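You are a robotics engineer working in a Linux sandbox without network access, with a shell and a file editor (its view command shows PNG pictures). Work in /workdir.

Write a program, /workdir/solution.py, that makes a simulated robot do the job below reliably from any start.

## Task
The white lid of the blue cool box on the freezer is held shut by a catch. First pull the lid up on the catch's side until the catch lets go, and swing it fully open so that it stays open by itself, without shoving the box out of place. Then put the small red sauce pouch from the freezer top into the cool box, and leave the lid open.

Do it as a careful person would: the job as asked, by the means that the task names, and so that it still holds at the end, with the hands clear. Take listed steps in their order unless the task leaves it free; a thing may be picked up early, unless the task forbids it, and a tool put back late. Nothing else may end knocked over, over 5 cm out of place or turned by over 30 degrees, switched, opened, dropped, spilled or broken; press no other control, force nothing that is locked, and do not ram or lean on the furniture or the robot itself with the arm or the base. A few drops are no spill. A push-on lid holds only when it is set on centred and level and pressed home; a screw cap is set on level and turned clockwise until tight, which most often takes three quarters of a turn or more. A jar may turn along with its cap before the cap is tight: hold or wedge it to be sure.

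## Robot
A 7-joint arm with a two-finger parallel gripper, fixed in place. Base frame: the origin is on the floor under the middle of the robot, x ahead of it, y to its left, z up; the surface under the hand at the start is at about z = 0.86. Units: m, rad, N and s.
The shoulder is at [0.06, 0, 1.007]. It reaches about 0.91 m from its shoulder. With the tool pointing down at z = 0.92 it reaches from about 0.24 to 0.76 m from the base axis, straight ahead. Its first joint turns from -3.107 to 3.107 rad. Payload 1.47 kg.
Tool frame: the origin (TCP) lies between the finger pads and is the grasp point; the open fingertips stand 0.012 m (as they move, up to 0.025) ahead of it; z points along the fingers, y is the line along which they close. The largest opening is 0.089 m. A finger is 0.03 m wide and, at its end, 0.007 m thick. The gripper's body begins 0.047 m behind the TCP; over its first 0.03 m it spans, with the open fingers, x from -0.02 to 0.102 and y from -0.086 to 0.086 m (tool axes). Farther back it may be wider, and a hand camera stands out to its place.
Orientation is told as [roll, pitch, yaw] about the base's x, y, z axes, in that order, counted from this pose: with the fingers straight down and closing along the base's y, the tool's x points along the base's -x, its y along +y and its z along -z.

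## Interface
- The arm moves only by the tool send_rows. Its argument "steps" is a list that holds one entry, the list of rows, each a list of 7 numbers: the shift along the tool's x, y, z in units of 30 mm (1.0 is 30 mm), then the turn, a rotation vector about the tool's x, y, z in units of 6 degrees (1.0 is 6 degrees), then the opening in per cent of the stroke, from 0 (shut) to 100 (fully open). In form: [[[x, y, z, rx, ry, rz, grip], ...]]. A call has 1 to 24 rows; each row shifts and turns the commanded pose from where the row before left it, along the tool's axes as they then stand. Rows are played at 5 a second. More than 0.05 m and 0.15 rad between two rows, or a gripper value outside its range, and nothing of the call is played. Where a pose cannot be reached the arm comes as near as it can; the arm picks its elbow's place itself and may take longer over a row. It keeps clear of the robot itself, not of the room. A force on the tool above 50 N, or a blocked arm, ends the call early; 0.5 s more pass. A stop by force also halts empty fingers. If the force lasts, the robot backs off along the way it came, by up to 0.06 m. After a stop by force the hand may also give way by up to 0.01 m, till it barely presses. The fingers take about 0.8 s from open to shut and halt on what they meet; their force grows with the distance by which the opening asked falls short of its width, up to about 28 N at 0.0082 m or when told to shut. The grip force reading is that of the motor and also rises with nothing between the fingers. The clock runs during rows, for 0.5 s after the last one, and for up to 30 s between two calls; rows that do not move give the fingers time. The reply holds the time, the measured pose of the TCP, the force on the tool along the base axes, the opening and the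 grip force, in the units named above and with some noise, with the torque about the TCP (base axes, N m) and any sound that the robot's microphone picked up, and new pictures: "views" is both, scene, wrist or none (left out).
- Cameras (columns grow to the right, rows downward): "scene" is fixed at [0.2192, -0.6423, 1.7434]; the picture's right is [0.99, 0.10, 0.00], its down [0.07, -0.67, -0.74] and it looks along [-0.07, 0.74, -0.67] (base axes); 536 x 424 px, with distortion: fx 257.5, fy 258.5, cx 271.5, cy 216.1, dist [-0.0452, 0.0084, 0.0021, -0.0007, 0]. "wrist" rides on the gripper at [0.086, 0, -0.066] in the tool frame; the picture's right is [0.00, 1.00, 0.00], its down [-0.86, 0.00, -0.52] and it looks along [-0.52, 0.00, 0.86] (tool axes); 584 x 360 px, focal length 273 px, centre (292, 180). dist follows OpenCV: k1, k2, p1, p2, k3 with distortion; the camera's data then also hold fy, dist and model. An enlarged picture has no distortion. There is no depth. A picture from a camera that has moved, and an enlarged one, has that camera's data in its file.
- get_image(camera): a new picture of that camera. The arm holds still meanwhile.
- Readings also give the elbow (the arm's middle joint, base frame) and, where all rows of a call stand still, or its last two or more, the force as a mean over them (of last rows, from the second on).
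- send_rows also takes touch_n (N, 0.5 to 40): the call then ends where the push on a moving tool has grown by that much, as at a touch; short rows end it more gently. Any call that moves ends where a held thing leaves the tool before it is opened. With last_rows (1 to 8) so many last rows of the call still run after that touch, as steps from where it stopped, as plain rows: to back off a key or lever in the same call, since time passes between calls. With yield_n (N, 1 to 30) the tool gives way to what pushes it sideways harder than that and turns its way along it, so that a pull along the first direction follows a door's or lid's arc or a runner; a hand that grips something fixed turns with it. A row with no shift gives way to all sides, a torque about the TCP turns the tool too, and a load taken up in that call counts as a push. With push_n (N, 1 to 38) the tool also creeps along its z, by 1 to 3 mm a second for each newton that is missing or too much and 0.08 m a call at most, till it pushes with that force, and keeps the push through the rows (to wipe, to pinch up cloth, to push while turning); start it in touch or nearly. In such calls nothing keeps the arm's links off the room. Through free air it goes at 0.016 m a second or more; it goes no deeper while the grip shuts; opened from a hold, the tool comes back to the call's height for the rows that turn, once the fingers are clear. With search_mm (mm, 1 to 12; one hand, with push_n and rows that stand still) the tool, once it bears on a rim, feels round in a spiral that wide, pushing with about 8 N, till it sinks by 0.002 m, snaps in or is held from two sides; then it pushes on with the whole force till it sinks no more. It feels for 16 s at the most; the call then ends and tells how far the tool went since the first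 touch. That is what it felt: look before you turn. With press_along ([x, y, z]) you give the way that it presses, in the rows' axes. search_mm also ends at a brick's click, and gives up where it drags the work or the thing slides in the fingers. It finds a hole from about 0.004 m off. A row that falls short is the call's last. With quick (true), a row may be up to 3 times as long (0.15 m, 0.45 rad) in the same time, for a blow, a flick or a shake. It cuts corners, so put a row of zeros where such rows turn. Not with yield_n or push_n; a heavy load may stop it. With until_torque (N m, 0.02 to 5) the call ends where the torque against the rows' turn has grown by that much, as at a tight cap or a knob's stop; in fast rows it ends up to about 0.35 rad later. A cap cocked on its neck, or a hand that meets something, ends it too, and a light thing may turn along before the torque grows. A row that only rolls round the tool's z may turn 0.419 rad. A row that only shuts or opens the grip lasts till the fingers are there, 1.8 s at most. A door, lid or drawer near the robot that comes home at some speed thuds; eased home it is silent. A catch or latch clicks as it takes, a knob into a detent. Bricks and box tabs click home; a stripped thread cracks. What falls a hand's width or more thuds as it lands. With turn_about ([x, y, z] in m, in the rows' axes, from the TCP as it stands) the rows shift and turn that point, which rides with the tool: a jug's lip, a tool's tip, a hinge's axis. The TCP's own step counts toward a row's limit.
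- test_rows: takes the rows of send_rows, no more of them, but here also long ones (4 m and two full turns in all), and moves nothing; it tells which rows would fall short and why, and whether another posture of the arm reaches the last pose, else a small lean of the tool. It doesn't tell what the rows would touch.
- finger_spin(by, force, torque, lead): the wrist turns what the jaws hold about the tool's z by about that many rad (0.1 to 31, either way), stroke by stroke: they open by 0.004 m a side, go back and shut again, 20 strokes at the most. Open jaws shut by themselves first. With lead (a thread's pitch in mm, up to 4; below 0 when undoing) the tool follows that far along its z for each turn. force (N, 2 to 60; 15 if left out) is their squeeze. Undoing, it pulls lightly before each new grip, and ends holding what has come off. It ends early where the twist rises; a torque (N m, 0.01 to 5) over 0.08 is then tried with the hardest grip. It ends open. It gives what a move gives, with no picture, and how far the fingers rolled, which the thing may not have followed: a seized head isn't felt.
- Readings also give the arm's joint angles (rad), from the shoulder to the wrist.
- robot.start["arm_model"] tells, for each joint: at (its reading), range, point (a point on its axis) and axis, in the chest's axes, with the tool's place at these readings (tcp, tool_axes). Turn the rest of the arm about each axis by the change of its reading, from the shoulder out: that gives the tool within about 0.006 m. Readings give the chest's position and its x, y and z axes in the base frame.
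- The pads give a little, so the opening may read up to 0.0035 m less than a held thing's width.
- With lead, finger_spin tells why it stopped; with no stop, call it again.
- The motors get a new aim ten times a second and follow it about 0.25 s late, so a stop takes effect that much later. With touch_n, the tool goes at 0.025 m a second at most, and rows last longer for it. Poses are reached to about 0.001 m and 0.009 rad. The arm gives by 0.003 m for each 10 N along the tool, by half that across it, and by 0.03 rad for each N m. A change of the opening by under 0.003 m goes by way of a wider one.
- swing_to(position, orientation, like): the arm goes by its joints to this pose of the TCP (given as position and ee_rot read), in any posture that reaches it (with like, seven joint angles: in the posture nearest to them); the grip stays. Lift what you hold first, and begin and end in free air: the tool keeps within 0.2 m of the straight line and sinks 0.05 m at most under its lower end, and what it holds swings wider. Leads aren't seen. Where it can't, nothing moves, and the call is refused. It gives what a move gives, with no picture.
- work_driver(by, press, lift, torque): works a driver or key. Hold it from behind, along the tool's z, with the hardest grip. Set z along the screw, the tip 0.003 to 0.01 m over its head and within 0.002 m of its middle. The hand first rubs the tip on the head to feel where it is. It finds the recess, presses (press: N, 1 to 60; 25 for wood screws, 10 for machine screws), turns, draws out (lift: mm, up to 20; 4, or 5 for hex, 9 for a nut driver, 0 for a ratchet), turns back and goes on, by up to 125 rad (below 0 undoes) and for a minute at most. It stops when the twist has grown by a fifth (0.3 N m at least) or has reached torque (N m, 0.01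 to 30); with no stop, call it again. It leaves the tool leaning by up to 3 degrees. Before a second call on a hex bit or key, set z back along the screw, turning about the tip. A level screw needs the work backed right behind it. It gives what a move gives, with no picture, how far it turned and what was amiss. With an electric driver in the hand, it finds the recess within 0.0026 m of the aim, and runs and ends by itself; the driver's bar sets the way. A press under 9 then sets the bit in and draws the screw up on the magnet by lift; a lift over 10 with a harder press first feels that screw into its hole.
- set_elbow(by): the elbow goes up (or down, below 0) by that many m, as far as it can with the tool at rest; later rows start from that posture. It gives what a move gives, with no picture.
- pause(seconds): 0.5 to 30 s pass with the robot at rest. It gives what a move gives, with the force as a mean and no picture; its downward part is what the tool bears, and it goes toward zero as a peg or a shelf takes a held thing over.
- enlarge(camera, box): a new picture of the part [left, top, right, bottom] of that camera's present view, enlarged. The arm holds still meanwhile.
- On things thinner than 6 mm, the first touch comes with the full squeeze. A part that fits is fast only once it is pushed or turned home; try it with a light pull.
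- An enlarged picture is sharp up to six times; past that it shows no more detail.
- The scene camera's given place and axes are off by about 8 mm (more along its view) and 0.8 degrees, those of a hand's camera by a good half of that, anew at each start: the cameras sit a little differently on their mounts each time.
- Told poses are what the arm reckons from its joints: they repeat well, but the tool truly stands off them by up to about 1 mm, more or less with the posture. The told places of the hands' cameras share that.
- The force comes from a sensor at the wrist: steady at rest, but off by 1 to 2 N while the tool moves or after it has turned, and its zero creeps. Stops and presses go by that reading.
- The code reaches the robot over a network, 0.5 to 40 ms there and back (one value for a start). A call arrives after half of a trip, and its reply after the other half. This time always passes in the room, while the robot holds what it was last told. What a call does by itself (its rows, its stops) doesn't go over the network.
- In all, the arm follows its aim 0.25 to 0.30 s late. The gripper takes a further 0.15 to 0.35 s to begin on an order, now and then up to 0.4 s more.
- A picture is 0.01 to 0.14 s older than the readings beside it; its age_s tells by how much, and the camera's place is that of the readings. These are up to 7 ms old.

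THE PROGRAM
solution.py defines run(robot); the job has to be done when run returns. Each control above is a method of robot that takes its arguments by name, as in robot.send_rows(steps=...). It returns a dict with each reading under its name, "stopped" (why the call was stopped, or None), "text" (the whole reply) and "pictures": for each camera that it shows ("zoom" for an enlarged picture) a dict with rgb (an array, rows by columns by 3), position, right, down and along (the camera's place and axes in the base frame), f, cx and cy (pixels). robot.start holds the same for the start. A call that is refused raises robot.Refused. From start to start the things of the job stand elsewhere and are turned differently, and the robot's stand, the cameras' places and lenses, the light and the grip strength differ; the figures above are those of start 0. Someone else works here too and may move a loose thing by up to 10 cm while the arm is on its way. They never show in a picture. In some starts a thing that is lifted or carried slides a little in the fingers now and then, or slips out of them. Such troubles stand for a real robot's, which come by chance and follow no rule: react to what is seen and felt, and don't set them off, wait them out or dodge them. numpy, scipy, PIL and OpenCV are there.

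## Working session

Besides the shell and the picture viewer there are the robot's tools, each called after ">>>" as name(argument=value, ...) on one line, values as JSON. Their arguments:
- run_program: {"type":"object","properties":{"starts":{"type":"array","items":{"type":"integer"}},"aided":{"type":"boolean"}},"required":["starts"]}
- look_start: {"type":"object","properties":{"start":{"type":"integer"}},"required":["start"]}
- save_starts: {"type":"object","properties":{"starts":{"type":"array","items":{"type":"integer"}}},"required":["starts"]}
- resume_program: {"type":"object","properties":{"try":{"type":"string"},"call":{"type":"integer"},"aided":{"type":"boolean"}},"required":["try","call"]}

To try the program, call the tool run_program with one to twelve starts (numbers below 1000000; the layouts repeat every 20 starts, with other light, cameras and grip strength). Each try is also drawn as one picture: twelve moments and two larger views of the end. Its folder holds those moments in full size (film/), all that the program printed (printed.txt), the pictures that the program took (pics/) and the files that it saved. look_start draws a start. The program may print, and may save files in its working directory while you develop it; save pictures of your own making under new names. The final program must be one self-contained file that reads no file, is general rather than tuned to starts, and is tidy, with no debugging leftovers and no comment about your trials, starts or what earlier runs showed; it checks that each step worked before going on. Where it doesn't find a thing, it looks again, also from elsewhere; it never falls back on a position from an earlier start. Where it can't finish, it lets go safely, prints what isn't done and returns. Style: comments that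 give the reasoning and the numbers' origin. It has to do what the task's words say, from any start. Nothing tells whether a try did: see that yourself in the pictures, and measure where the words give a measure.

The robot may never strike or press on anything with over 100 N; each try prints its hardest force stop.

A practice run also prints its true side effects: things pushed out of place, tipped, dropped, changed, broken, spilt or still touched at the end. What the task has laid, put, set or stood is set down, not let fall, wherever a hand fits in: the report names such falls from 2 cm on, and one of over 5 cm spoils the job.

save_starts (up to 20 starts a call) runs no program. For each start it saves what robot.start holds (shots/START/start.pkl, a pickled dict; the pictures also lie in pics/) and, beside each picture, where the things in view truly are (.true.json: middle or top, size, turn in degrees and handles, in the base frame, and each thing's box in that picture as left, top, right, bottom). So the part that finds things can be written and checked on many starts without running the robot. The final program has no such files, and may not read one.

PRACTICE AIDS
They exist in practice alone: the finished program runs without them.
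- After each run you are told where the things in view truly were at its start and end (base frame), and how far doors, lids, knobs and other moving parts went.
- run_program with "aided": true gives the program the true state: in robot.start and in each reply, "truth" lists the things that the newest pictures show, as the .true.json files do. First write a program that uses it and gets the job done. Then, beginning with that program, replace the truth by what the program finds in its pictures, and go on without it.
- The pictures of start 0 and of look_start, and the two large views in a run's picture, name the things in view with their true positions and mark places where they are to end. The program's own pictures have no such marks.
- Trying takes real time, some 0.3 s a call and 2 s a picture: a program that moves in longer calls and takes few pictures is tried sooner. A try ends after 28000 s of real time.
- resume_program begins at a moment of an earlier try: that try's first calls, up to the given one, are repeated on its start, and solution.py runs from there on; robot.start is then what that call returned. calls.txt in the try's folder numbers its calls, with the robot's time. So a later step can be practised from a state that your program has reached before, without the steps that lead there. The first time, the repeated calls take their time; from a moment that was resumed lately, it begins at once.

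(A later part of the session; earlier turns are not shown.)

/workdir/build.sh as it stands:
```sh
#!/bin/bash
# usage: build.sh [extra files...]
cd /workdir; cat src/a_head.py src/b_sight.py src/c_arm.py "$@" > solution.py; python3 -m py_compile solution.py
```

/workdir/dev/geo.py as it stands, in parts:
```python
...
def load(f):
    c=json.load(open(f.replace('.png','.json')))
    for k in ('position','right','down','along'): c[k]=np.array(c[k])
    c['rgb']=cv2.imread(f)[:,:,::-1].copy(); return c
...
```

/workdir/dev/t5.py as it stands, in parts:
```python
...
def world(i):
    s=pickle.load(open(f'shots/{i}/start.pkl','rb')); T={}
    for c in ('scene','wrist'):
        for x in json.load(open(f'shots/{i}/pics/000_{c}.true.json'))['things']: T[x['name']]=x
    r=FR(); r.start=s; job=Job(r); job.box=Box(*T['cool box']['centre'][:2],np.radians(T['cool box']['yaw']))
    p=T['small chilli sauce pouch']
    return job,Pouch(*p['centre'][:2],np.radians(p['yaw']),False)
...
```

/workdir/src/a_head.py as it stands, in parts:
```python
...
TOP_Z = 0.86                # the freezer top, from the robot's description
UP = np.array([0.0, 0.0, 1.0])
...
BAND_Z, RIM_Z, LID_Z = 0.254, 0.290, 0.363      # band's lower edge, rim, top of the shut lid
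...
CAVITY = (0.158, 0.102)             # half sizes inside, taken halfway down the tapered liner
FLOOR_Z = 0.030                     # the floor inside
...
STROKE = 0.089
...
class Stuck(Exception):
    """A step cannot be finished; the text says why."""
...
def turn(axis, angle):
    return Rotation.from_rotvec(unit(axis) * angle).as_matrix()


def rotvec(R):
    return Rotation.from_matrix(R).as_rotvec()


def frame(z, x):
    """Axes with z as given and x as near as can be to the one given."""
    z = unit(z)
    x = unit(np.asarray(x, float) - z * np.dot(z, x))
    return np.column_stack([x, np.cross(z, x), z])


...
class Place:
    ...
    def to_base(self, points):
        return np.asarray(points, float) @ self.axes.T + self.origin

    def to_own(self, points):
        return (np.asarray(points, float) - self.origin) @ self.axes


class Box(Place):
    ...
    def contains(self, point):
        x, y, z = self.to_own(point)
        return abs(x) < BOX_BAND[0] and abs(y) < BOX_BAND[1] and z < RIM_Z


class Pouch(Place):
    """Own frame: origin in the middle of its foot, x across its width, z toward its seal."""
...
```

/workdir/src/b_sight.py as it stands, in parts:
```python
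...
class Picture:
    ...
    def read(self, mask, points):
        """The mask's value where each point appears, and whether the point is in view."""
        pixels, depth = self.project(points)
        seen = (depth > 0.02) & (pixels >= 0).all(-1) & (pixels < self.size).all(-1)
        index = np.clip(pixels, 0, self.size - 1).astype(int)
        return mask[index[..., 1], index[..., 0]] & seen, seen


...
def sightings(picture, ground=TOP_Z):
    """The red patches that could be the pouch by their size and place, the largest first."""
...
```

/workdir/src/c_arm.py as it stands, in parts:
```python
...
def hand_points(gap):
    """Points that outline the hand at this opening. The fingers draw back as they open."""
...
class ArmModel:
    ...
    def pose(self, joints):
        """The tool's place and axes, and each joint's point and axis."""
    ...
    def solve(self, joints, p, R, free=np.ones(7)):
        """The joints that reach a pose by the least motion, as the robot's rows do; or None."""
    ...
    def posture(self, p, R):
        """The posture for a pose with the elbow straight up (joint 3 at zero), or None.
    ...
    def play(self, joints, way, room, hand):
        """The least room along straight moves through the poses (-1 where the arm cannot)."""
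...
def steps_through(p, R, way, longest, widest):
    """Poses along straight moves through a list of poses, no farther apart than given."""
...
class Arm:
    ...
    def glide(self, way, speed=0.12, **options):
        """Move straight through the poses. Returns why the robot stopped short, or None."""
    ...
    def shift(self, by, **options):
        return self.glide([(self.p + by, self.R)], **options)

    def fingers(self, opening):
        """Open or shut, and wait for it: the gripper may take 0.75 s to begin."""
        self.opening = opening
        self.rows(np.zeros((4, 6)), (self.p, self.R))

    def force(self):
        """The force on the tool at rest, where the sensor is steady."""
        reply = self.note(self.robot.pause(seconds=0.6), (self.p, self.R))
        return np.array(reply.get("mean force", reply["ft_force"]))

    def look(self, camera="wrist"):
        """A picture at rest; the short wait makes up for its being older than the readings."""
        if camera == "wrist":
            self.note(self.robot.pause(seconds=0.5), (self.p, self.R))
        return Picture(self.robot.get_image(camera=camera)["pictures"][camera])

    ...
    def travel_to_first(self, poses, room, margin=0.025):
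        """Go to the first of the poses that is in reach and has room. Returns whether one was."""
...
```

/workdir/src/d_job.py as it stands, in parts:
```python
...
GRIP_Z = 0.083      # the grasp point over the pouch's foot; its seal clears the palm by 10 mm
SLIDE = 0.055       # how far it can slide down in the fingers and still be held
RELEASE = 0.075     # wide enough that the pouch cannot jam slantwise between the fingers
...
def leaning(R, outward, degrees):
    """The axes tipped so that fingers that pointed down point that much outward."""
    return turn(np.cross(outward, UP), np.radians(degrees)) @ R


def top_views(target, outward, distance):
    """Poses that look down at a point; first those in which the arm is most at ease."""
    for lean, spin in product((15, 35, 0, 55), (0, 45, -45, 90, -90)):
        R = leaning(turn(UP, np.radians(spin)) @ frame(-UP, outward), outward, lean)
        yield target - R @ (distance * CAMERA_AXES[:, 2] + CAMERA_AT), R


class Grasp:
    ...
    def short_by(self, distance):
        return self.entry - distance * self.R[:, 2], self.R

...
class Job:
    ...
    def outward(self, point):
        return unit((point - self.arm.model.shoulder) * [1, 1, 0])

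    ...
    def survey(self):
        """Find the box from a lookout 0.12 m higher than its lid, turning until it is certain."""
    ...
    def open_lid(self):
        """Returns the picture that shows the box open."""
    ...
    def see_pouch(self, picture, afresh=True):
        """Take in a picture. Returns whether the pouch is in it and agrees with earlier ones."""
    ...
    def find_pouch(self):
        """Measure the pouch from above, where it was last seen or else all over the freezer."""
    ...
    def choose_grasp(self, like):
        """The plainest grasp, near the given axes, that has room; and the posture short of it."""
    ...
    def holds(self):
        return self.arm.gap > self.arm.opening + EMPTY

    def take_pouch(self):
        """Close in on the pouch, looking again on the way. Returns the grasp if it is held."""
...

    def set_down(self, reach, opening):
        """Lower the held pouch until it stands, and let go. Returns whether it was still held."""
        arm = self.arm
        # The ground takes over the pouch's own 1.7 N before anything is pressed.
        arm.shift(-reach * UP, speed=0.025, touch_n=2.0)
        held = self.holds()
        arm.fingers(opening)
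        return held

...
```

```bash
cd /workdir && cat dev/wrap.py dev/lg.sh dev/last.sh dev/t5.py dev/t6.py dev/t9.py; ls runs | tail -20
```

```text
# ======== development wrapper (not part of the program)
import pickle as _pk, time as _time, traceback as _tb
np.set_printoptions(precision=3,suppress=True,linewidth=200)
_f=open('log.txt','w')
def _say(*a): print(*a,file=_f); _f.flush()
_PO='small chilli sauce pouch'
class _Spy:
    def __init__(s,robot): s._r=robot; s.start=robot.start; s.Refused=robot.Refused; s.n=0; s.truth={}; s._see(robot.start)
    def _see(s,r):
        for t in r.get('truth') or []: s.truth[t['name']]=t
    def __getattr__(s,name):
        f=getattr(s._r,name)
        def g(**kw):
            s.n+=1
            try: r=f(**kw)
            except s.Refused as e:
                _say(' #%d %s REFUSED %s'%(s.n,name,e)); raise
            s._see(r)
            T={t['name']:t for t in r.get('truth') or []}; x=''
            if _PO in T: t=T[_PO]; x+=' pouch %s y%s t%s'%(t['centre'],t.get('yaw','-'),t.get('tilt','-'))
            if _PO in T and 'yaw' not in T[_PO] and 'ee_rot' in r and r['finger_gap']<0.07:
                x+=' INHAND %s'%(((np.array(T[_PO]['centre'])-r['position'])@(Rotation.from_euler('xyz',r['ee_rot']).as_matrix()@TOOL_DOWN))*1000).round()
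            if 'cool box lid' in T and T['cool box lid']['now']<104 and T['cool box lid']['now']>0.1: x+=' lid %s'%T['cool box lid']['now']
            if name=='get_image': _say(' #%d pic %s%s'%(s.n,kw.get('camera'),x))
            elif name=='pause': _say(' #%d pause F%s%s%s'%(s.n,r.get('mean force'),x,' HEARD '+str(r['heard']) if r.get('heard') else ''))
            elif 'position' in r:
                _say(' #%d %s t%.1f p%s F%s gap %.4f q%s%s%s%s'%(s.n,name[:5],r['time'],np.array(r['position']),r['ft_force'],r['finger_gap'],np.round(r['joint angles'],1).tolist(),x,' HEARD '+str(r['heard']) if r.get('heard') else '',' STOP '+r['stopped'][:60] if r['stopped'] else ''))
            return r
        return g
_spy=None
def _log(obj,name,fmt=lambda o,*a:''):
    if (name not in obj) if isinstance(obj,dict) else not hasattr(obj,name): return
    f=obj[name] if isinstance(obj,dict) else getattr(obj,name)
    def g(*a,**k):
        t0=_time.process_time(); out=f(*a,**k); _say('>> %s (%.1fs)'%(name,_time.process_time()-t0),fmt(out,*a)); return out
    if isinstance(obj,dict): obj[name]=g
    else: setattr(obj,name,g)
def _err(n,name):
    s='%s %.1f'%(n[:2],np.degrees(n[2])); t=_spy.truth.get(name)
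    if t and 'yaw' in t: s+=' ERR %s'%np.array([*(n[:2]-t['centre'][:2])*1000,(np.degrees(n[2])-t['yaw']+90)%180-90]).round(1)
    return s
_log(globals(),'fit_box',lambda o,*a:_err(o[0].numbers,'cool box')+' share %.2f n=%d'%(o[1],len(a[0])))
_log(globals(),'fit_pouch',lambda o,*a:(_err(o.numbers,_PO)+(' LYING' if o.lying else '')+' miss %s'%np.round([[s.misses(o).min(),s.misses(o).mean()] for s in a[0]]).astype(int).tolist()) if o else 'NONE n=%d'%len(a[0]))
for _n in ('box_is_there','rim_shows'): _log(globals(),_n,lambda o,*a:o)
for _n in [k for k,v in vars(Job).items() if callable(v) and k not in('__init__','room','outward','places_to_look','see_pouch','holds','choose_grasp')]:
    _log(Job,_n,lambda o,*a:(o if isinstance(o,(bool,np.bool_,str,float)) else '' if o is not None else None))
_log(Job,'touch_box',lambda o,*a:_err(a[0].box.numbers,'cool box'))
_run=run
def run(robot):
    global _spy
    _spy=_Spy(robot); _run(_spy)
#!/bin/bash
# lg.sh run from-pattern : compact log
grep -A400 "$2" /workdir/runs/$1/log.txt | grep -vE ' pic | pause F[^H]*$' | sed -E 's/ q\[[^]]*\]//; s/ t[0-9]+\.[0-9] p/ p/; s/send_ //; s/ y- t-//; s/  +/ /g' | cut -c1-${3:-190}
#!/bin/bash
# last.sh cols scale files...
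c=$1; s=$2; shift 2; cd /workdir; python3 dev/mont.py dev/m.png $c "$@"; python3 -c "
import cv2;i=cv2.imread('dev/m.png');cv2.imwrite('dev/m.png',cv2.resize(i,None,fx=$s,fy=$s,interpolation=cv2.INTER_AREA))"
import sys,pickle,json,time; sys.path.insert(0,'dev')
exec(''.join(open('src/'+f).read() for f in ('a_head.py','b_sight.py','c_arm.py','d_job.py')))
np.set_printoptions(precision=2,suppress=True,linewidth=160)
class FR:
    class Refused(Exception): pass
def world(i):
    s=pickle.load(open(f'shots/{i}/start.pkl','rb')); T={}
    for c in ('scene','wrist'):
        for x in json.load(open(f'shots/{i}/pics/000_{c}.true.json'))['things']: T[x['name']]=x
    r=FR(); r.start=s; job=Job(r); job.box=Box(*T['cool box']['centre'][:2],np.radians(T['cool box']['yaw']))
    p=T['small chilli sauce pouch']
    return job,Pouch(*p['centre'][:2],np.radians(p['yaw']),False)
if __name__=='__main__':
  for i in (0,1,3,4,5,6,8,12,15,19):
    job,_=world(i); a=job.arm; M=a.model; b=job.box
    q=a.joints
    for p,R in steps_through(a.p,a.R,[(np.array([*a.p[:2],1.333]),a.R),(np.array([.27,0,1.343]),TOOL_DOWN)],.02,.1): q=M.solve(q,p,R)
    a.joints=q; out=[i,q]
    for k,(p,R) in enumerate(front_views(b)):
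        g=M.posture(p,R)
        if g is not None:
            r=a.route(g,job.room()); out+=[k,g,r and len(r)]
            if r: a.joints=g; break
    g=M.posture(b.to_base([0,-.128-.145,.275]),poking_axes(b)); r=a.route(g,job.room()); out+=[g,r and len(r)]
    print(*out)
exec(open('dev/t5.py').read().split("if __name__")[0])
for i in range(20):
    try: job,po=world(i)
    except KeyError: print(i,'no truth'); continue
    a=job.arm; M=a.model; job.lid_open=True; job.pouch=po; t0=time.time(); out=[i]
    def at(q): a.joints=q; a.p,a.R=M.pose(q)[:2]
    at(M.posture(*next(front_views(job.box))))
    for k,(p,R) in enumerate(top_views(po.middle,job.outward(po.middle),.38)):
        g=M.posture(p,R)
        if g is not None and M.clearance(g,job.room(.16),a.hand)>.025 and a.route(g,job.room(.16)): at(g); out+=['view',k]; break
    try:
        gr,q=job.choose_grasp(a.R); r=a.route(q,job.room()); out+=['grasp cost %.1f'%gr.cost,gr.opening,'tilt %.0f'%np.degrees(np.arccos(min(1,-gr.R[2,2]))),q[6].round(1),r and len(r)]
        at(M.solve(q,gr.p,gr.R)); over,down=job.plan_carry(gr)
        out+=['put',job.box.to_own(down[0][0]),(job.box.axes.T@down[0][1])[:,0],'lean %.0f'%np.degrees(np.arccos(min(1,-over[-1][1][2,2])))]
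    except (Stuck,TypeError) as e: out+=[e]
    print(*out,'%.1fs'%(time.time()-t0))
exec(open('dev/t5.py').read().split("if __name__")[0])
for i in map(int,sys.argv[1:]):
    job,po=world(i); a=job.arm; M=a.model; job.lid_open=True; job.pouch=po; b=job.box
    def at(q): a.joints=q; a.p,a.R=M.pose(q)[:2]
    at(M.posture(*next(top_views(po.middle,job.outward(po.middle),.38))))
    gr,q=job.choose_grasp(a.R); at(M.solve(q,gr.p,gr.R)); play=M.play; n=[0]
    def spy(q,way,room,hand):
        out=[]
        for w in way:
            out.append(play(q,[w],room,hand)*1000)
            for p,R in steps_through(*M.pose(q)[:2],[w],.025,.12):
                q=M.solve(q,p,R) if q is not None else None
            if q is None: break
        n[0]+=1
        if n[0]<9: print(i,'cam',(way[-1][1][:,0]@b.axes),'z',(way[1][1][:,2]@b.axes),b.to_own(way[-1][0])[:2],np.round(out),q)
        return min(out)/1000
    M.play=spy; job.plan_carry(gr)
008_start0
008_start1
008_start19
009_start0
009_start1
009_start19
009_start5
010_start0
010_start1
010_start16
011_start22
011_start23
011_start24
011_start25
011_start26
011_start27
011_start28
011_start29
011_start30
011_start31
```

```bash
cd /workdir && cp src/d_job.py dev/d_job_v3.py && python3 - <<'EOF'
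s=open('src/d_job.py').read()
i=s.index("    def set_down(self, reach, opening):")
new='''    def set_down(self, reach):
        """Lower the held pouch until it stands, let go, and draw the fingers off it."""
        arm = self.arm
        lowest, hanging = (arm.p - reach * UP, arm.R), arm.force()
        # The ground takes over the pouch's 1.7 N before anything is pressed. In motion the
        # sensor errs by as much, so a touch counts only if the weight is still gone at rest.
        for _ in range(5):
            if not arm.glide([lowest], speed=0.025, touch_n=2.0):
                break
            if (arm.force() - hanging)[2] > 1.0:
                break
        standing = arm.p, arm.R
        for opening in (max(RELEASE, arm.opening + 0.05), STROKE):
            arm.glide([standing], speed=0.04)
            arm.fingers(min(opening, STROKE))
            free = arm.force()
            arm.shift(-0.04 * arm.R[:, 2], speed=0.06)
            if (free - arm.force())[2] < 1.0:       # else its weight has come along
                break

    def stand_pouch(self, grasp):
        """Stand the held pouch on the freezer well in front of the box, to be taken afresh."""
        arm, model, room = self.arm, self.arm.model, self.room(0.0)
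        hand = np.vstack([hand_points(STROKE), grasp.hang.to_base(Pouch.POINTS)])
        lifted = grasp.short_by(0.0)[0] + 0.07 * UP, grasp.R
        start = model.solve(arm.joints, *lifted)
        options = []
        for y, yaw in product((-0.33, -0.42), np.radians(np.arange(0, 360, 20))):
            target = Pouch(*self.box.to_base([0, y, 0])[:2], yaw, lying=False)
            R = target.axes @ grasp.hang.axes.T
            options.append((target, target.origin - R @ grasp.hang.origin, R))
        options.sort(key=lambda option: np.linalg.norm(rotvec(grasp.R.T @ option[2])))
        for target, p, R in options:
            way = [(p + 0.09 * UP, R), (p + 0.03 * UP, R)]
            back = p - 0.09 * R[:, 2], R
            if start is not None and model.play(start, [*way, back], room, hand) > 0.01:
                if not arm.glide([grasp.short_by(0.0), lifted, *way]):
                    self.pouch = target
                if self.holds():
                    self.set_down(0.15)
                arm.fingers(STROKE)
                arm.shift(-0.06 * arm.R[:, 2])
                return
        arm.fingers(grasp.opening)
        arm.glide([grasp.short_by(0.0), grasp.short_by(0.07)])
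        raise Stuck("the pouch cannot be stood up where the hand can take it")

    # ------------------------------------------------------------ putting it in

    def plan_carry(self, grasp):
        """Ways up and over the rim, and down into the box, with room all along; or None."""
        arm, model, box = self.arm, self.arm.model, self.box
        held = grasp.hang.to_base(np.vstack([Pouch.POINTS, Pouch.POINTS[:8] - SLIDE * UP]))
        hand = np.vstack([hand_points(RELEASE), held])
        room, high = self.room(-1.0), RIM_Z + GRIP_Z + SLIDE + 0.02
        x, y, _ = box.to_own(grasp.p)
        clear = [grasp.short_by(0.0), (box.to_base([x, min(y, -0.26), 0.18]), grasp.R)]
        start = model.solve(arm.joints, *clear[-1])
        # A tilted hand brings the forearm down on the rim, so half of its tilt is taken out:
        # the soft pouch has given way by a third, and it rights itself from 20 degrees.
        eased = frame(grasp.R[:, 2] - UP, grasp.R[:, 0])
        heading = np.arctan2(*(eased[:, 0] @ box.axes)[1::-1])
        plans = []
        for yaw in np.radians(np.arange(0, 360, 15)):
            twist = (yaw - heading + np.pi) % (2 * np.pi) - np.pi
            upright = turn(UP, twist) @ eased
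            footprint = (hand @ upright.T @ box.axes)[:, :2]
            x, y = -(footprint.min(0) + footprint.max(0)) / 2
            spare = (CAVITY - np.ptp(footprint, axis=0) / 2).min()
            plans.append((abs(twist) - 80 * min(spare, 0.03), x, y, upright))
        for _, x, y, upright in sorted(plans, key=lambda plan: plan[0]):
            # High over the box, the arm reaches only with the fingers pointing outward.
            for lean in (0, 12, 24, 36):
                R = leaning(upright, self.outward(box.origin), lean)
                over = [(box.to_base([-0.03, -0.28, high]), R), (box.to_base([x, y, high]), R)]
                down = [(box.to_base([x, y, RIM_Z]), upright),
                        (box.to_base([x, y, FLOOR_Z + GRIP_Z + SLIDE + 0.01]), upright)]
                floor = box.to_base([x, y, FLOOR_Z + GRIP_Z]), upright
                if (start is not None and model.posture(*over[-1]) is not None
                        and model.play(start, [*over, *down, floor], room, hand) > 0.014):
                    return clear + over, down
        return None

    def put_pouch(self, over, down):
        """Carry the pouch into the box and set it down. The hand ends empty, over the box."""
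        arm, way, passed = self.arm, over + down, 0
        while passed < len(way) and not arm.glide([way[passed]], speed=0.15):
            passed += 1
        if passed == len(way):
            self.set_down(SLIDE + 0.03)
        elif self.holds():
            # Something is in the way: the pouch goes back to where it was taken.
            arm.glide(way[:passed][::-1])
            self.set_down(0.08)
            passed = 0
        else:
            # It has slipped out, and will be looked for under the hand first.
            self.pouch = Pouch(*arm.p[:2], 0.0, lying=True)
            arm.fingers(RELEASE)
        arm.glide(over[passed:] if passed < len(over) else way[len(over) - 1:passed][::-1])

    def pouch_in_box(self):
        """Look down into the box for the pouch's red."""
        box = self.box
        floor = box.to_base([0, 0, FLOOR_Z])
        self.arm.travel_to_first(top_views(floor, self.outward(floor), 0.46), self.room())
        return any(box.contains(s.point) for s in sightings(self.arm.look(), floor[2]))

    def stow_pouch(self):
        for _ in range(8):
            self.find_pouch()
            grasp = self.take_pouch()
            if grasp is None:
                continue
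            ways = None if grasp.squeeze else self.plan_carry(grasp)
            if ways is None:
                self.stand_pouch(grasp)
                continue
            self.put_pouch(*ways)
            if self.pouch_in_box():
                return
            self.open_lid()
        raise Stuck("the pouch is not in the box")


def run(robot):
    job = Job(robot)
    try:
        job.survey()
        job.see_pouch(job.open_lid())
        job.stow_pouch()
        job.open_lid()
    except Stuck as why:
        print("not done:", why)
'''
open('src/d_job.py','w').write(s[:i]+new)
EOF
python3 dev/t6.py
```

```text
0 view 0 grasp cost 3.0 0.05 tilt 24 -0.4 3 put [-0.02  0.    0.29] [ 0.71  0.71 -0.  ] lean 24 0.4s
1 view 0 grasp cost 0.0 0.05 tilt 0 -0.4 2 put [-0.02 -0.    0.29] [ 0.87 -0.5   0.  ] lean 12 0.1s
2 view 0 grasp cost 0.0 0.05 tilt 0 -0.9 2 put [-0.02 -0.    0.29] [0.87 0.5  0.  ] lean 12 0.1s
3 view 0 grasp cost 0.0 0.05 tilt 0 0.9 2 put [-0.01  0.01  0.29] [ 0.71 -0.71  0.  ] lean 12 0.1s
4 view 0 grasp cost 0.0 0.05 tilt 0 1.3 2 put [-0.    0.02  0.29] [ 0. -1.  0.] lean 24 0.1s
5 view 0 grasp cost 4.0 0.05 tilt 32 -0.1 3 cannot unpack non-iterable NoneType object 1.2s
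6 view 0 grasp cost 0.0 0.05 tilt 0 1.3 2 put [0.   0.02 0.29] [-0.5  -0.87  0.  ] lean 24 0.2s
7 view 0 grasp cost 0.0 0.05 tilt 0 0.6 2 put [-0.02 -0.    0.29] [ 0.87 -0.5   0.  ] lean 12 0.1s
8 view 0 grasp cost 0.0 0.05 tilt 0 -0.9 2 put [-0.02  0.    0.29] [0.87 0.5  0.  ] lean 12 0.1s
9 view 0 grasp cost 0.0 0.05 tilt 0 -1.2 2 put [-0.01 -0.01  0.29] [0.71 0.71 0.  ] lean 24 0.1s
10 view 0 grasp cost 0.0 0.05 tilt 0 0.5 2 put [-0.01  0.01  0.29] [ 0.71 -0.71  0.  ] lean 12 0.1s
11 view 0 grasp cost 0.0 0.05 tilt 0 -0.5 2 put [-0.02  0.    0.29] [ 0.87 -0.5   0.  ] lean 24 0.1s
12 view 0 grasp cost 0.0 0.05 tilt 0 -0.1 2 put [-0.02  0.    0.29] [ 0.87 -0.5   0.  ] lean 24 0.1s
13 view 0 grasp cost 2.2 0.05 tilt 17 -0.0 2 put [-0.03 -0.    0.29] [ 0.86  0.5  -0.13] lean 7 0.1s
14 view 0 grasp cost 0.0 0.05 tilt 0 -1.2 2 put [-0.01 -0.01  0.29] [0.71 0.71 0.  ] lean 24 0.1s
15 view 0 grasp cost 0.0 0.05 tilt 0 0.8 2 put [-0.01  0.01  0.29] [ 0.71 -0.71  0.  ] lean 24 0.1s
16 view 0 grasp cost 2.2 0.05 tilt 17 -0.8 3 put [-0.   -0.01  0.29] [0.   0.99 0.13] lean 26 0.7s
17 view 0 grasp cost 0.0 0.05 tilt 0 1.2 2 put [-0.01  0.01  0.29] [ 0.71 -0.71  0.  ] lean 24 0.1s
18 view 0 grasp cost 0.0 0.05 tilt 0 1.0 2 put [-0.01  0.01  0.29] [ 0.71 -0.71  0.  ] lean 24 0.1s
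19 view 0 grasp cost 1.0 0.05 tilt 8 1.4 2 put [0.   0.02 0.29] [ 0. -1.  0.] lean 28 0.1s
```

```bash
cd /workdir && python3 dev/t9.py 5 16 1; grep -n "wrist\b" -i dev/*.py | head -5; python3 - <<'EOF'
import pickle,numpy as np
s=pickle.load(open('shots/0/start.pkl','rb'))
np.set_printoptions(precision=3,suppress=True)
print(np.array(s['arm_model']['point']),np.array(s['arm_model']['range']))
EOF
```

```text
5 cam [0.87 0.5  0.  ] z [ 0.12  0.52 -0.85] [-0.03  0.02] [83. 21. 28. 26. -0.] [0.48 0.32 0.36 1.68 0.18 1.09 0.22]
5 cam [0.87 0.5  0.  ] z [ 0.24  0.64 -0.73] [-0.03  0.02] [83. 27. 28. 26. -1.] [0.39 0.33 0.47 1.68 0.13 1.08 0.25]
5 cam [0.97 0.26 0.  ] z [ 0.19  0.54 -0.82] [-0.03  0.02] [83. 19. 30. 23. -4.] [0.41 0.27 0.44 1.77 0.15 0.98 0.49]
5 cam [0.97 0.26 0.  ] z [ 0.29  0.66 -0.69] [-0.03  0.02] [83. 24. 30. 23. -5.] [0.3  0.29 0.56 1.77 0.1  0.98 0.52]
5 cam [ 1. -0.  0.] z [ 0.13  0.42 -0.9 ] [-0.02  0.02] [83. 20. 32. 20. -7.] [0.44 0.24 0.41 1.82 0.12 0.9  0.76]
5 cam [ 1. -0.  0.] z [ 0.25  0.55 -0.8 ] [-0.02  0.02] [83. 18. 32. 20. -7.] [0.33 0.25 0.53 1.81 0.08 0.9  0.79]
5 cam [ 1. -0.  0.] z [ 0.36  0.66 -0.66] [-0.02  0.02] [83. 23. 32. 20. -8.] [0.2  0.28 0.68 1.82 0.02 0.9  0.83]
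5 cam [ 0.87 -0.5   0.  ] z [ 0.27  0.38 -0.88] [-0.01  0.02] [84. 21. 29. 26. -7.] [ 0.32  0.26  0.57  1.83 -0.12  0.82  1.45]
16 cam [0.86 0.5  0.13] z [ 0.24  0.25 -0.94] [-0.01  0.01] [72. 20. 41. 30. 10.] [ 0.33  0.17  0.33  1.86 -0.    0.98  0.12]
16 cam [0.86 0.5  0.13] z [ 0.39  0.36 -0.85] [-0.01  0.01] [73. 18. 41. 30. 10.] [ 0.22  0.18  0.45  1.86 -0.03  0.98  0.14]
16 cam [0.86 0.5  0.13] z [ 0.52  0.45 -0.72] [-0.01  0.01] [75. 23. 40. 30. 10.] [ 0.08  0.2   0.6   1.86 -0.07  0.98  0.17]
16 cam [0.7  0.7  0.13] z [ 0.2   0.26 -0.94] [-0.01  0.  ] [71. 20. 44. 23. 10.] [ 0.36  0.19  0.27  1.83  0.05  1.01 -0.19]
16 cam [0.7  0.7  0.13] z [ 0.36  0.37 -0.86] [-0.01  0.  ] [72. 19. 44. 23. 10.] [ 0.28  0.2   0.36  1.83  0.03  1.01 -0.17]
16 cam [0.7  0.7  0.13] z [ 0.49  0.47 -0.73] [-0.01  0.  ] [73. 24. 44. 23. 10.] [ 0.17  0.21  0.48  1.83 -0.01  1.01 -0.15]
16 cam [0.5  0.86 0.13] z [ 0.32  0.38 -0.87] [ 0. -0.] [70. 22. 42. 18. 11.] [ 0.33  0.22  0.28  1.79  0.07  1.06 -0.49]
16 cam [0.5  0.86 0.13] z [ 0.46  0.48 -0.75] [ 0. -0.] [71. 28. 42. 18. 11.] [ 0.24  0.22  0.37  1.79  0.05  1.06 -0.47]
1 cam [ 0.87 -0.5   0.  ] z [ 0.18  0.1  -0.98] [-0.02 -0.  ] [120.  21.  44.  30.  25.] [-0.85 -0.04  0.6   2.06  0.03  1.11  1.04]
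dev/boxshape.py:27:    V.append((i,load(f'shots/{i}/pics/000_wrist.png'),b))
dev/boxshape.py:28:for k in (1,2,3,5): V.append((0,load(f'runs/003_start0/pics/00{k}_wrist.png'),V[0][2]))
dev/boxshape.py:29:V.append((12,load('runs/006_start12/pics/037_wrist.png'),V[12][2]))
dev/d_job_v3.py:21:    As the lid rises (share 0 to 1) the hand turns a little, which keeps the wrist in reach.
dev/d_job_v3.py:121:        near = [Picture(arm.robot.start["pictures"]["wrist"])]
[[ 0.06   0.     0.   ]
 [ 0.06   0.     0.   ]
 [ 0.049 -0.234  0.175]
 [ 0.079 -0.209  0.211]
 [ 0.273 -0.072  0.469]
 [ 0.273 -0.072  0.469]
 [ 0.326 -0.018  0.372]] [[-3.054  3.054]
 [-2.025  2.059]
 [-3.054  3.054]
 [-0.052  3.159]
 [-3.054  3.054]
 [-1.658  3.107]
 [-3.054  3.054]]
```

```bash
cd /workdir && cat > dev/t10.py <<'EOF'
exec(open('dev/t5.py').read().split("if __name__")[0])
for i in map(int,sys.argv[1:]):
    job,po=world(i); a=job.arm; M=a.model; job.lid_open=True; job.pouch=po; b=job.box
    def at(q): a.joints=q; a.p,a.R=M.pose(q)[:2]
    at(M.posture(*next(top_views(po.middle,job.outward(po.middle),.38))))
    gr,q=job.choose_grasp(a.R); at(M.solve(q,gr.p,gr.R)); play=M.play; n=[0]
    def spy(q,way,room,hand):
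        out=[]
        for k,w in enumerate(way):
            out.append(play(q,[w],room,hand)*1000)
            for p,R in steps_through(*M.pose(q)[:2],[w],.025,.12):
                q=M.solve(q,p,R) if q is not None else None
            if k==1: q=M.posture(*w)
            if q is None: break
        n[0]+=1
        if n[0]<5: print(i,'cam',(way[-1][1][:,0]@b.axes),'z',(way[1][1][:,2]@b.axes),b.to_own(way[-1][0])[:2],np.round(out),q, M.pose(q)[2][3][2]-TOP_Z if q is not None else '')
        return min(out)/1000
    M.play=spy; job.plan_carry(gr)
EOF
python3 dev/t10.py 5 16 1 0 19 13 4 6
```

```text
5 cam [0.87 0.5  0.  ] z [ 0.12  0.52 -0.85] [-0.03  0.02] [83. 21. 29. 26.  1.] [0.79 0.3  0.   1.67 0.3  1.11 0.14] 0.410957726934985
5 cam [0.87 0.5  0.  ] z [ 0.24  0.64 -0.73] [-0.03  0.02] [83. 27. 28. 26.  1.] [ 0.79  0.3  -0.    1.67  0.3   1.11  0.14] 0.4109556867182219
5 cam [0.97 0.26 0.  ] z [ 0.19  0.54 -0.82] [-0.03  0.02] [83. 19. 30. 23. -3.] [0.79 0.25 0.01 1.76 0.28 1.   0.4 ] 0.4176343607140586
5 cam [0.97 0.26 0.  ] z [ 0.29  0.66 -0.69] [-0.03  0.02] [83. 24. 30. 23. -3.] [0.8  0.25 0.   1.76 0.28 1.   0.4 ] 0.41763273030611703
16 cam [0.86 0.5  0.13] z [ 0.24  0.25 -0.94] [-0.01  0.01] [72. 20. 41. 30. 10.] [0.64 0.16 0.   1.86 0.07 0.98 0.07] 0.4275664577467694
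16 cam [0.86 0.5  0.13] z [ 0.39  0.36 -0.85] [-0.01  0.01] [73. 18. 41. 30. 10.] [0.63 0.16 0.   1.86 0.07 0.98 0.07] 0.4275665080324281
16 cam [0.86 0.5  0.13] z [ 0.52  0.45 -0.72] [-0.01  0.01] [75. 23. 40. 30. 10.] [ 0.64  0.16 -0.    1.86  0.07  0.98  0.07] 0.4275663787393954
16 cam [0.7  0.7  0.13] z [ 0.2   0.26 -0.94] [-0.01  0.  ] [71. 20. 44. 23. 10.] [ 0.62  0.18 -0.01  1.83  0.11  1.02 -0.23] 0.425489109961826
1 cam [ 0.87 -0.5   0.  ] z [ 0.18  0.1  -0.98] [-0.02 -0.  ] [120.  21.  44.  30.  25.] [-0.25 -0.03 -0.    2.06  0.    1.11  1.06] 0.44148265366682204
0 cam [ 0.87  0.5  -0.  ] z [ 0.07  0.29 -0.96] [-0.03  0.01] [81. 21. 35. 28. 13.] [ 0.53  0.13 -0.01  1.88  0.23  1.14 -0.1 ] 0.43081597697556007
0 cam [ 0.87  0.5  -0.  ] z [ 0.23  0.39 -0.89] [-0.03  0.01] [81. 23. 35. 28. 13.] [ 0.51  0.13  0.01  1.88  0.23  1.14 -0.1 ] 0.4308178083528905
0 cam [ 0.87  0.5  -0.  ] z [ 0.38  0.48 -0.79] [-0.03  0.01] [81. 30. 35. 28. 13.] [ 0.52  0.13  0.01  1.88  0.23  1.14 -0.1 ] 0.4308175278102232
0 cam [ 0.97  0.26 -0.  ] z [ 0.12  0.31 -0.94] [-0.03  0.01] [81. 20. 34. 22.  9.] [0.52 0.09 0.01 1.94 0.23 1.07 0.16] 0.4340059388400591
19 cam [ 0. -1.  0.] z [ 0.45  0.13 -0.88] [0.   0.02] [78. 24. 30. 21. 18.] [ 1.15  0.23 -0.    1.75 -0.03  1.09  1.95] 0.4202582815829957
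13 cam [ 0.86  0.5  -0.13] z [ 0.02  0.12 -0.99] [-0.03 -0.  ] [59. 19. 44. 30. 29.] [ 0.62  0.05 -0.01  1.94  0.09  1.27  0.06] 0.4368817242763662
4 cam [ 0. -1.  0.] z [ 0.35  0.21 -0.91] [-0.    0.02] [100.  25.  20.  21.  21.] [-0.2   0.29  0.    1.65  0.    1.2   2.16] 0.41212147194518967
6 cam [-0.71 -0.71  0.  ] z [ 0.36  0.18 -0.91] [0.01 0.01] [112.  21.  44.  29.  25.] [-0.31  0.22 -0.    1.75  0.    1.17  2.83] 0.42172546586498283
```

```bash
cd /workdir && ./build.sh src/d_job.py dev/wrap.py && echo ok
```

```text
ok
```

>>> run_program(starts=[40,45,53,56,59,41], aided=true)

```text
start 40: the program ran to its end; ended at 128 s after 83 calls; force stops 0; side effects: none; picture: runs/012_start40/film.png
truly, at the start (base frame, m): cool box lid middle [0.506, 0.277, 1.187], turned to -0.0 degrees (shut 0.0, open 105.0); small chilli sauce pouch middle [0.522, 0.095, 0.92], turned -163.0 degrees; cool box middle [0.508, 0.278, 1.005], turned 0.0 degrees
truly, at the end (base frame, m): cool box lid middle [0.505, 0.475, 1.268], turned to 105.0 degrees (shut 0.0, open 105.0); cool box middle [0.508, 0.277, 1.005], turned 0.0 degrees
truly, parts that move: cool box lid turns from 0 (shut) to 105 (open) degrees: -0 at the start, -0 to 105 on the way, 105 at the end; cool box handle turns from -96 (shut) to 96 (open) degrees: -96 at the start, -96 to -96 on the way, -96 at the end; left freezer lid turns from 0 (shut) to 56 (open) degrees: -0 at the start, -0 to -0 on the way, -0 at the end; left chest thermostat dial turns from 0 (shut) to 180 (open) degrees: 90 at the start, 90 to 90 on the way, 90 at the end

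start 45: the program ran to its end; ended at 118 s after 76 calls; force stops 0; side effects: none; picture: runs/012_start45/film.png
truly, at the start (base frame, m): cool box lid middle [0.456, 0.427, 1.187], turned to -0.0 degrees (shut 0.0, open 105.0); small chilli sauce pouch middle [0.511, 0.252, 0.92], turned 4.0 degrees; cool box middle [0.458, 0.428, 1.005], turned 0.0 degrees
truly, at the end (base frame, m): cool box lid middle [0.455, 0.625, 1.268], turned to 105.0 degrees (shut 0.0, open 105.0); cool box middle [0.458, 0.427, 1.005], turned 0.0 degrees
truly, parts that move: cool box lid turns from 0 (shut) to 105 (open) degrees: -0 at the start, -0 to 105 on the way, 105 at the end; left freezer lid turns from 0 (shut) to 56 (open) degrees: -0 at the start, -0 to -0 on the way, -0 at the end; left chest thermostat dial turns from 0 (shut) to 180 (open) degrees: 90 at the start, 90 to 90 on the way, 90 at the end; cool box handle turns from -96 (shut) to 96 (open) degrees: -96 at the start, -96 to -96 on the way, -96 at the end

start 53: the program ran to its end; ended at 121 s after 76 calls; force stops 0; side effects: none; picture: runs/012_start53/film.png
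truly, at the start (base frame, m): cool box lid middle [0.456, 0.277, 1.187], turned to -0.0 degrees (shut 0.0, open 105.0); small chilli sauce pouch middle [0.397, 0.069, 0.92], turned -175.0 degrees; cool box middle [0.458, 0.278, 1.005], turned 0.0 degrees; cool box handle middle [0.454, 0.413, 1.085], turned to -96.0 degrees (shut -96.0, open 96.0)
truly, at the end (base frame, m): cool box lid middle [0.456, 0.477, 1.268], turned to 105.0 degrees (shut 0.0, open 105.0); small chilli sauce pouch middle [0.429, 0.283, 0.947]; cool box middle [0.457, 0.279, 1.005], turned 0.0 degrees
truly, parts that move: cool box lid turns from 0 (shut) to 105 (open) degrees: -0 at the start, -0 to 105 on the way, 105 at the end; cool box handle turns from -96 (shut) to 96 (open) degrees: -96 at the start, -96 to -96 on the way, -96 at the end

start 56: the program ran to its end; ended at 212 s after 162 calls; force stops 0; side effects: none; picture: runs/012_start56/film.png
truly, at the start (base frame, m): cool box lid middle [0.506, 0.327, 1.187], turned to -0.0 degrees (shut 0.0, open 105.0); small chilli sauce pouch middle [0.499, 0.127, 0.92], turned -133.0 degrees; cool box middle [0.508, 0.328, 1.005], turned 0.0 degrees
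truly, at the end (base frame, m): cool box lid middle [0.505, 0.525, 1.268], turned to 105.0 degrees (shut 0.0, open 105.0); small chilli sauce pouch middle [0.499, 0.127, 0.92], turned -133.0 degrees; cool box middle [0.508, 0.327, 1.005], turned 0.0 degrees; cool box handle middle [0.504, 0.463, 1.085], turned to -96.0 degrees (shut -96.0, open 96.0); left chest thermostat dial middle [0.336, 0.03, 0.668], turned to 90.0 degrees (shut 0.0, open 180.0)
truly, parts that move: cool box lid turns from 0 (shut) to 105 (open) degrees: -0 at the start, -0 to 105 on the way, 105 at the end; cool box handle turns from -96 (shut) to 96 (open) degrees: -96 at the start, -96 to -96 on the way, -96 at the end; left chest thermostat dial turns from 0 (shut) to 180 (open) degrees: 90 at the start, 90 to 90 on the way, 90 at the end
not done: the pouch is not in the box

start 59: the program ran to its end; ended at 122 s after 77 calls; force stops 0; side effects: none; picture: runs/012_start59/film.png
truly, at the start (base frame, m): cool box lid middle [0.303, 0.483, 1.187], turned to -0.0 degrees (shut 0.0, open 105.0); small chilli sauce pouch middle [0.361, 0.258, 0.92], turned -40.0 degrees; cool box middle [0.304, 0.484, 1.005], turned 45.0 degrees
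truly, at the end (base frame, m): cool box lid middle [0.163, 0.623, 1.268], turned to 105.0 degrees (shut 0.0, open 105.0); small chilli sauce pouch middle [0.281, 0.496, 0.947]; cool box middle [0.305, 0.484, 1.005], turned 45.0 degrees
truly, parts that move: cool box lid turns from 0 (shut) to 105 (open) degrees: -0 at the start, -0 to 105 on the way, 105 at the end; cool box handle turns from -96 (shut) to 96 (open) degrees: -96 at the start, -96 to -96 on the way, -96 at the end

start 41: the program ran to its end; ended at 120 s after 78 calls; force stops 0; side effects: none; picture: runs/012_start41/film.png
truly, at the start (base frame, m): cool box lid middle [0.518, -0.127, 1.187], turned to -0.0 degrees (shut 0.0, open 105.0); small chilli sauce pouch middle [0.239, -0.514, 0.92], turned -45.0 degrees; cool box middle [0.52, -0.127, 1.005], turned -45.0 degrees; cool box handle middle [0.613, -0.029, 1.085], turned to -96.0 degrees (shut -96.0, open 96.0)
truly, at the end (base frame, m): cool box lid middle [0.658, 0.014, 1.268], turned to 105.0 degrees (shut 0.0, open 105.0); small chilli sauce pouch middle [0.495, -0.106, 0.947]; cool box middle [0.519, -0.128, 1.005], turned -45.0 degrees
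truly, parts that move: cool box lid turns from 0 (shut) to 105 (open) degrees: -0 at the start, -0 to 105 on the way, 105 at the end; cool box handle turns from -96 (shut) to 96 (open) degrees: -96 at the start, -96 to -96 on the way, -96 at the end; left carton flap turns from 0 (shut) to 190 (open) degrees: 234.1 at the start, 234.1 to 234.1 on the way, 234.1 at the end; left freezer lid turns from 0 (shut) to 56 (open) degrees: -0 at the start, -0 to -0 on the way, -0 at the end
```

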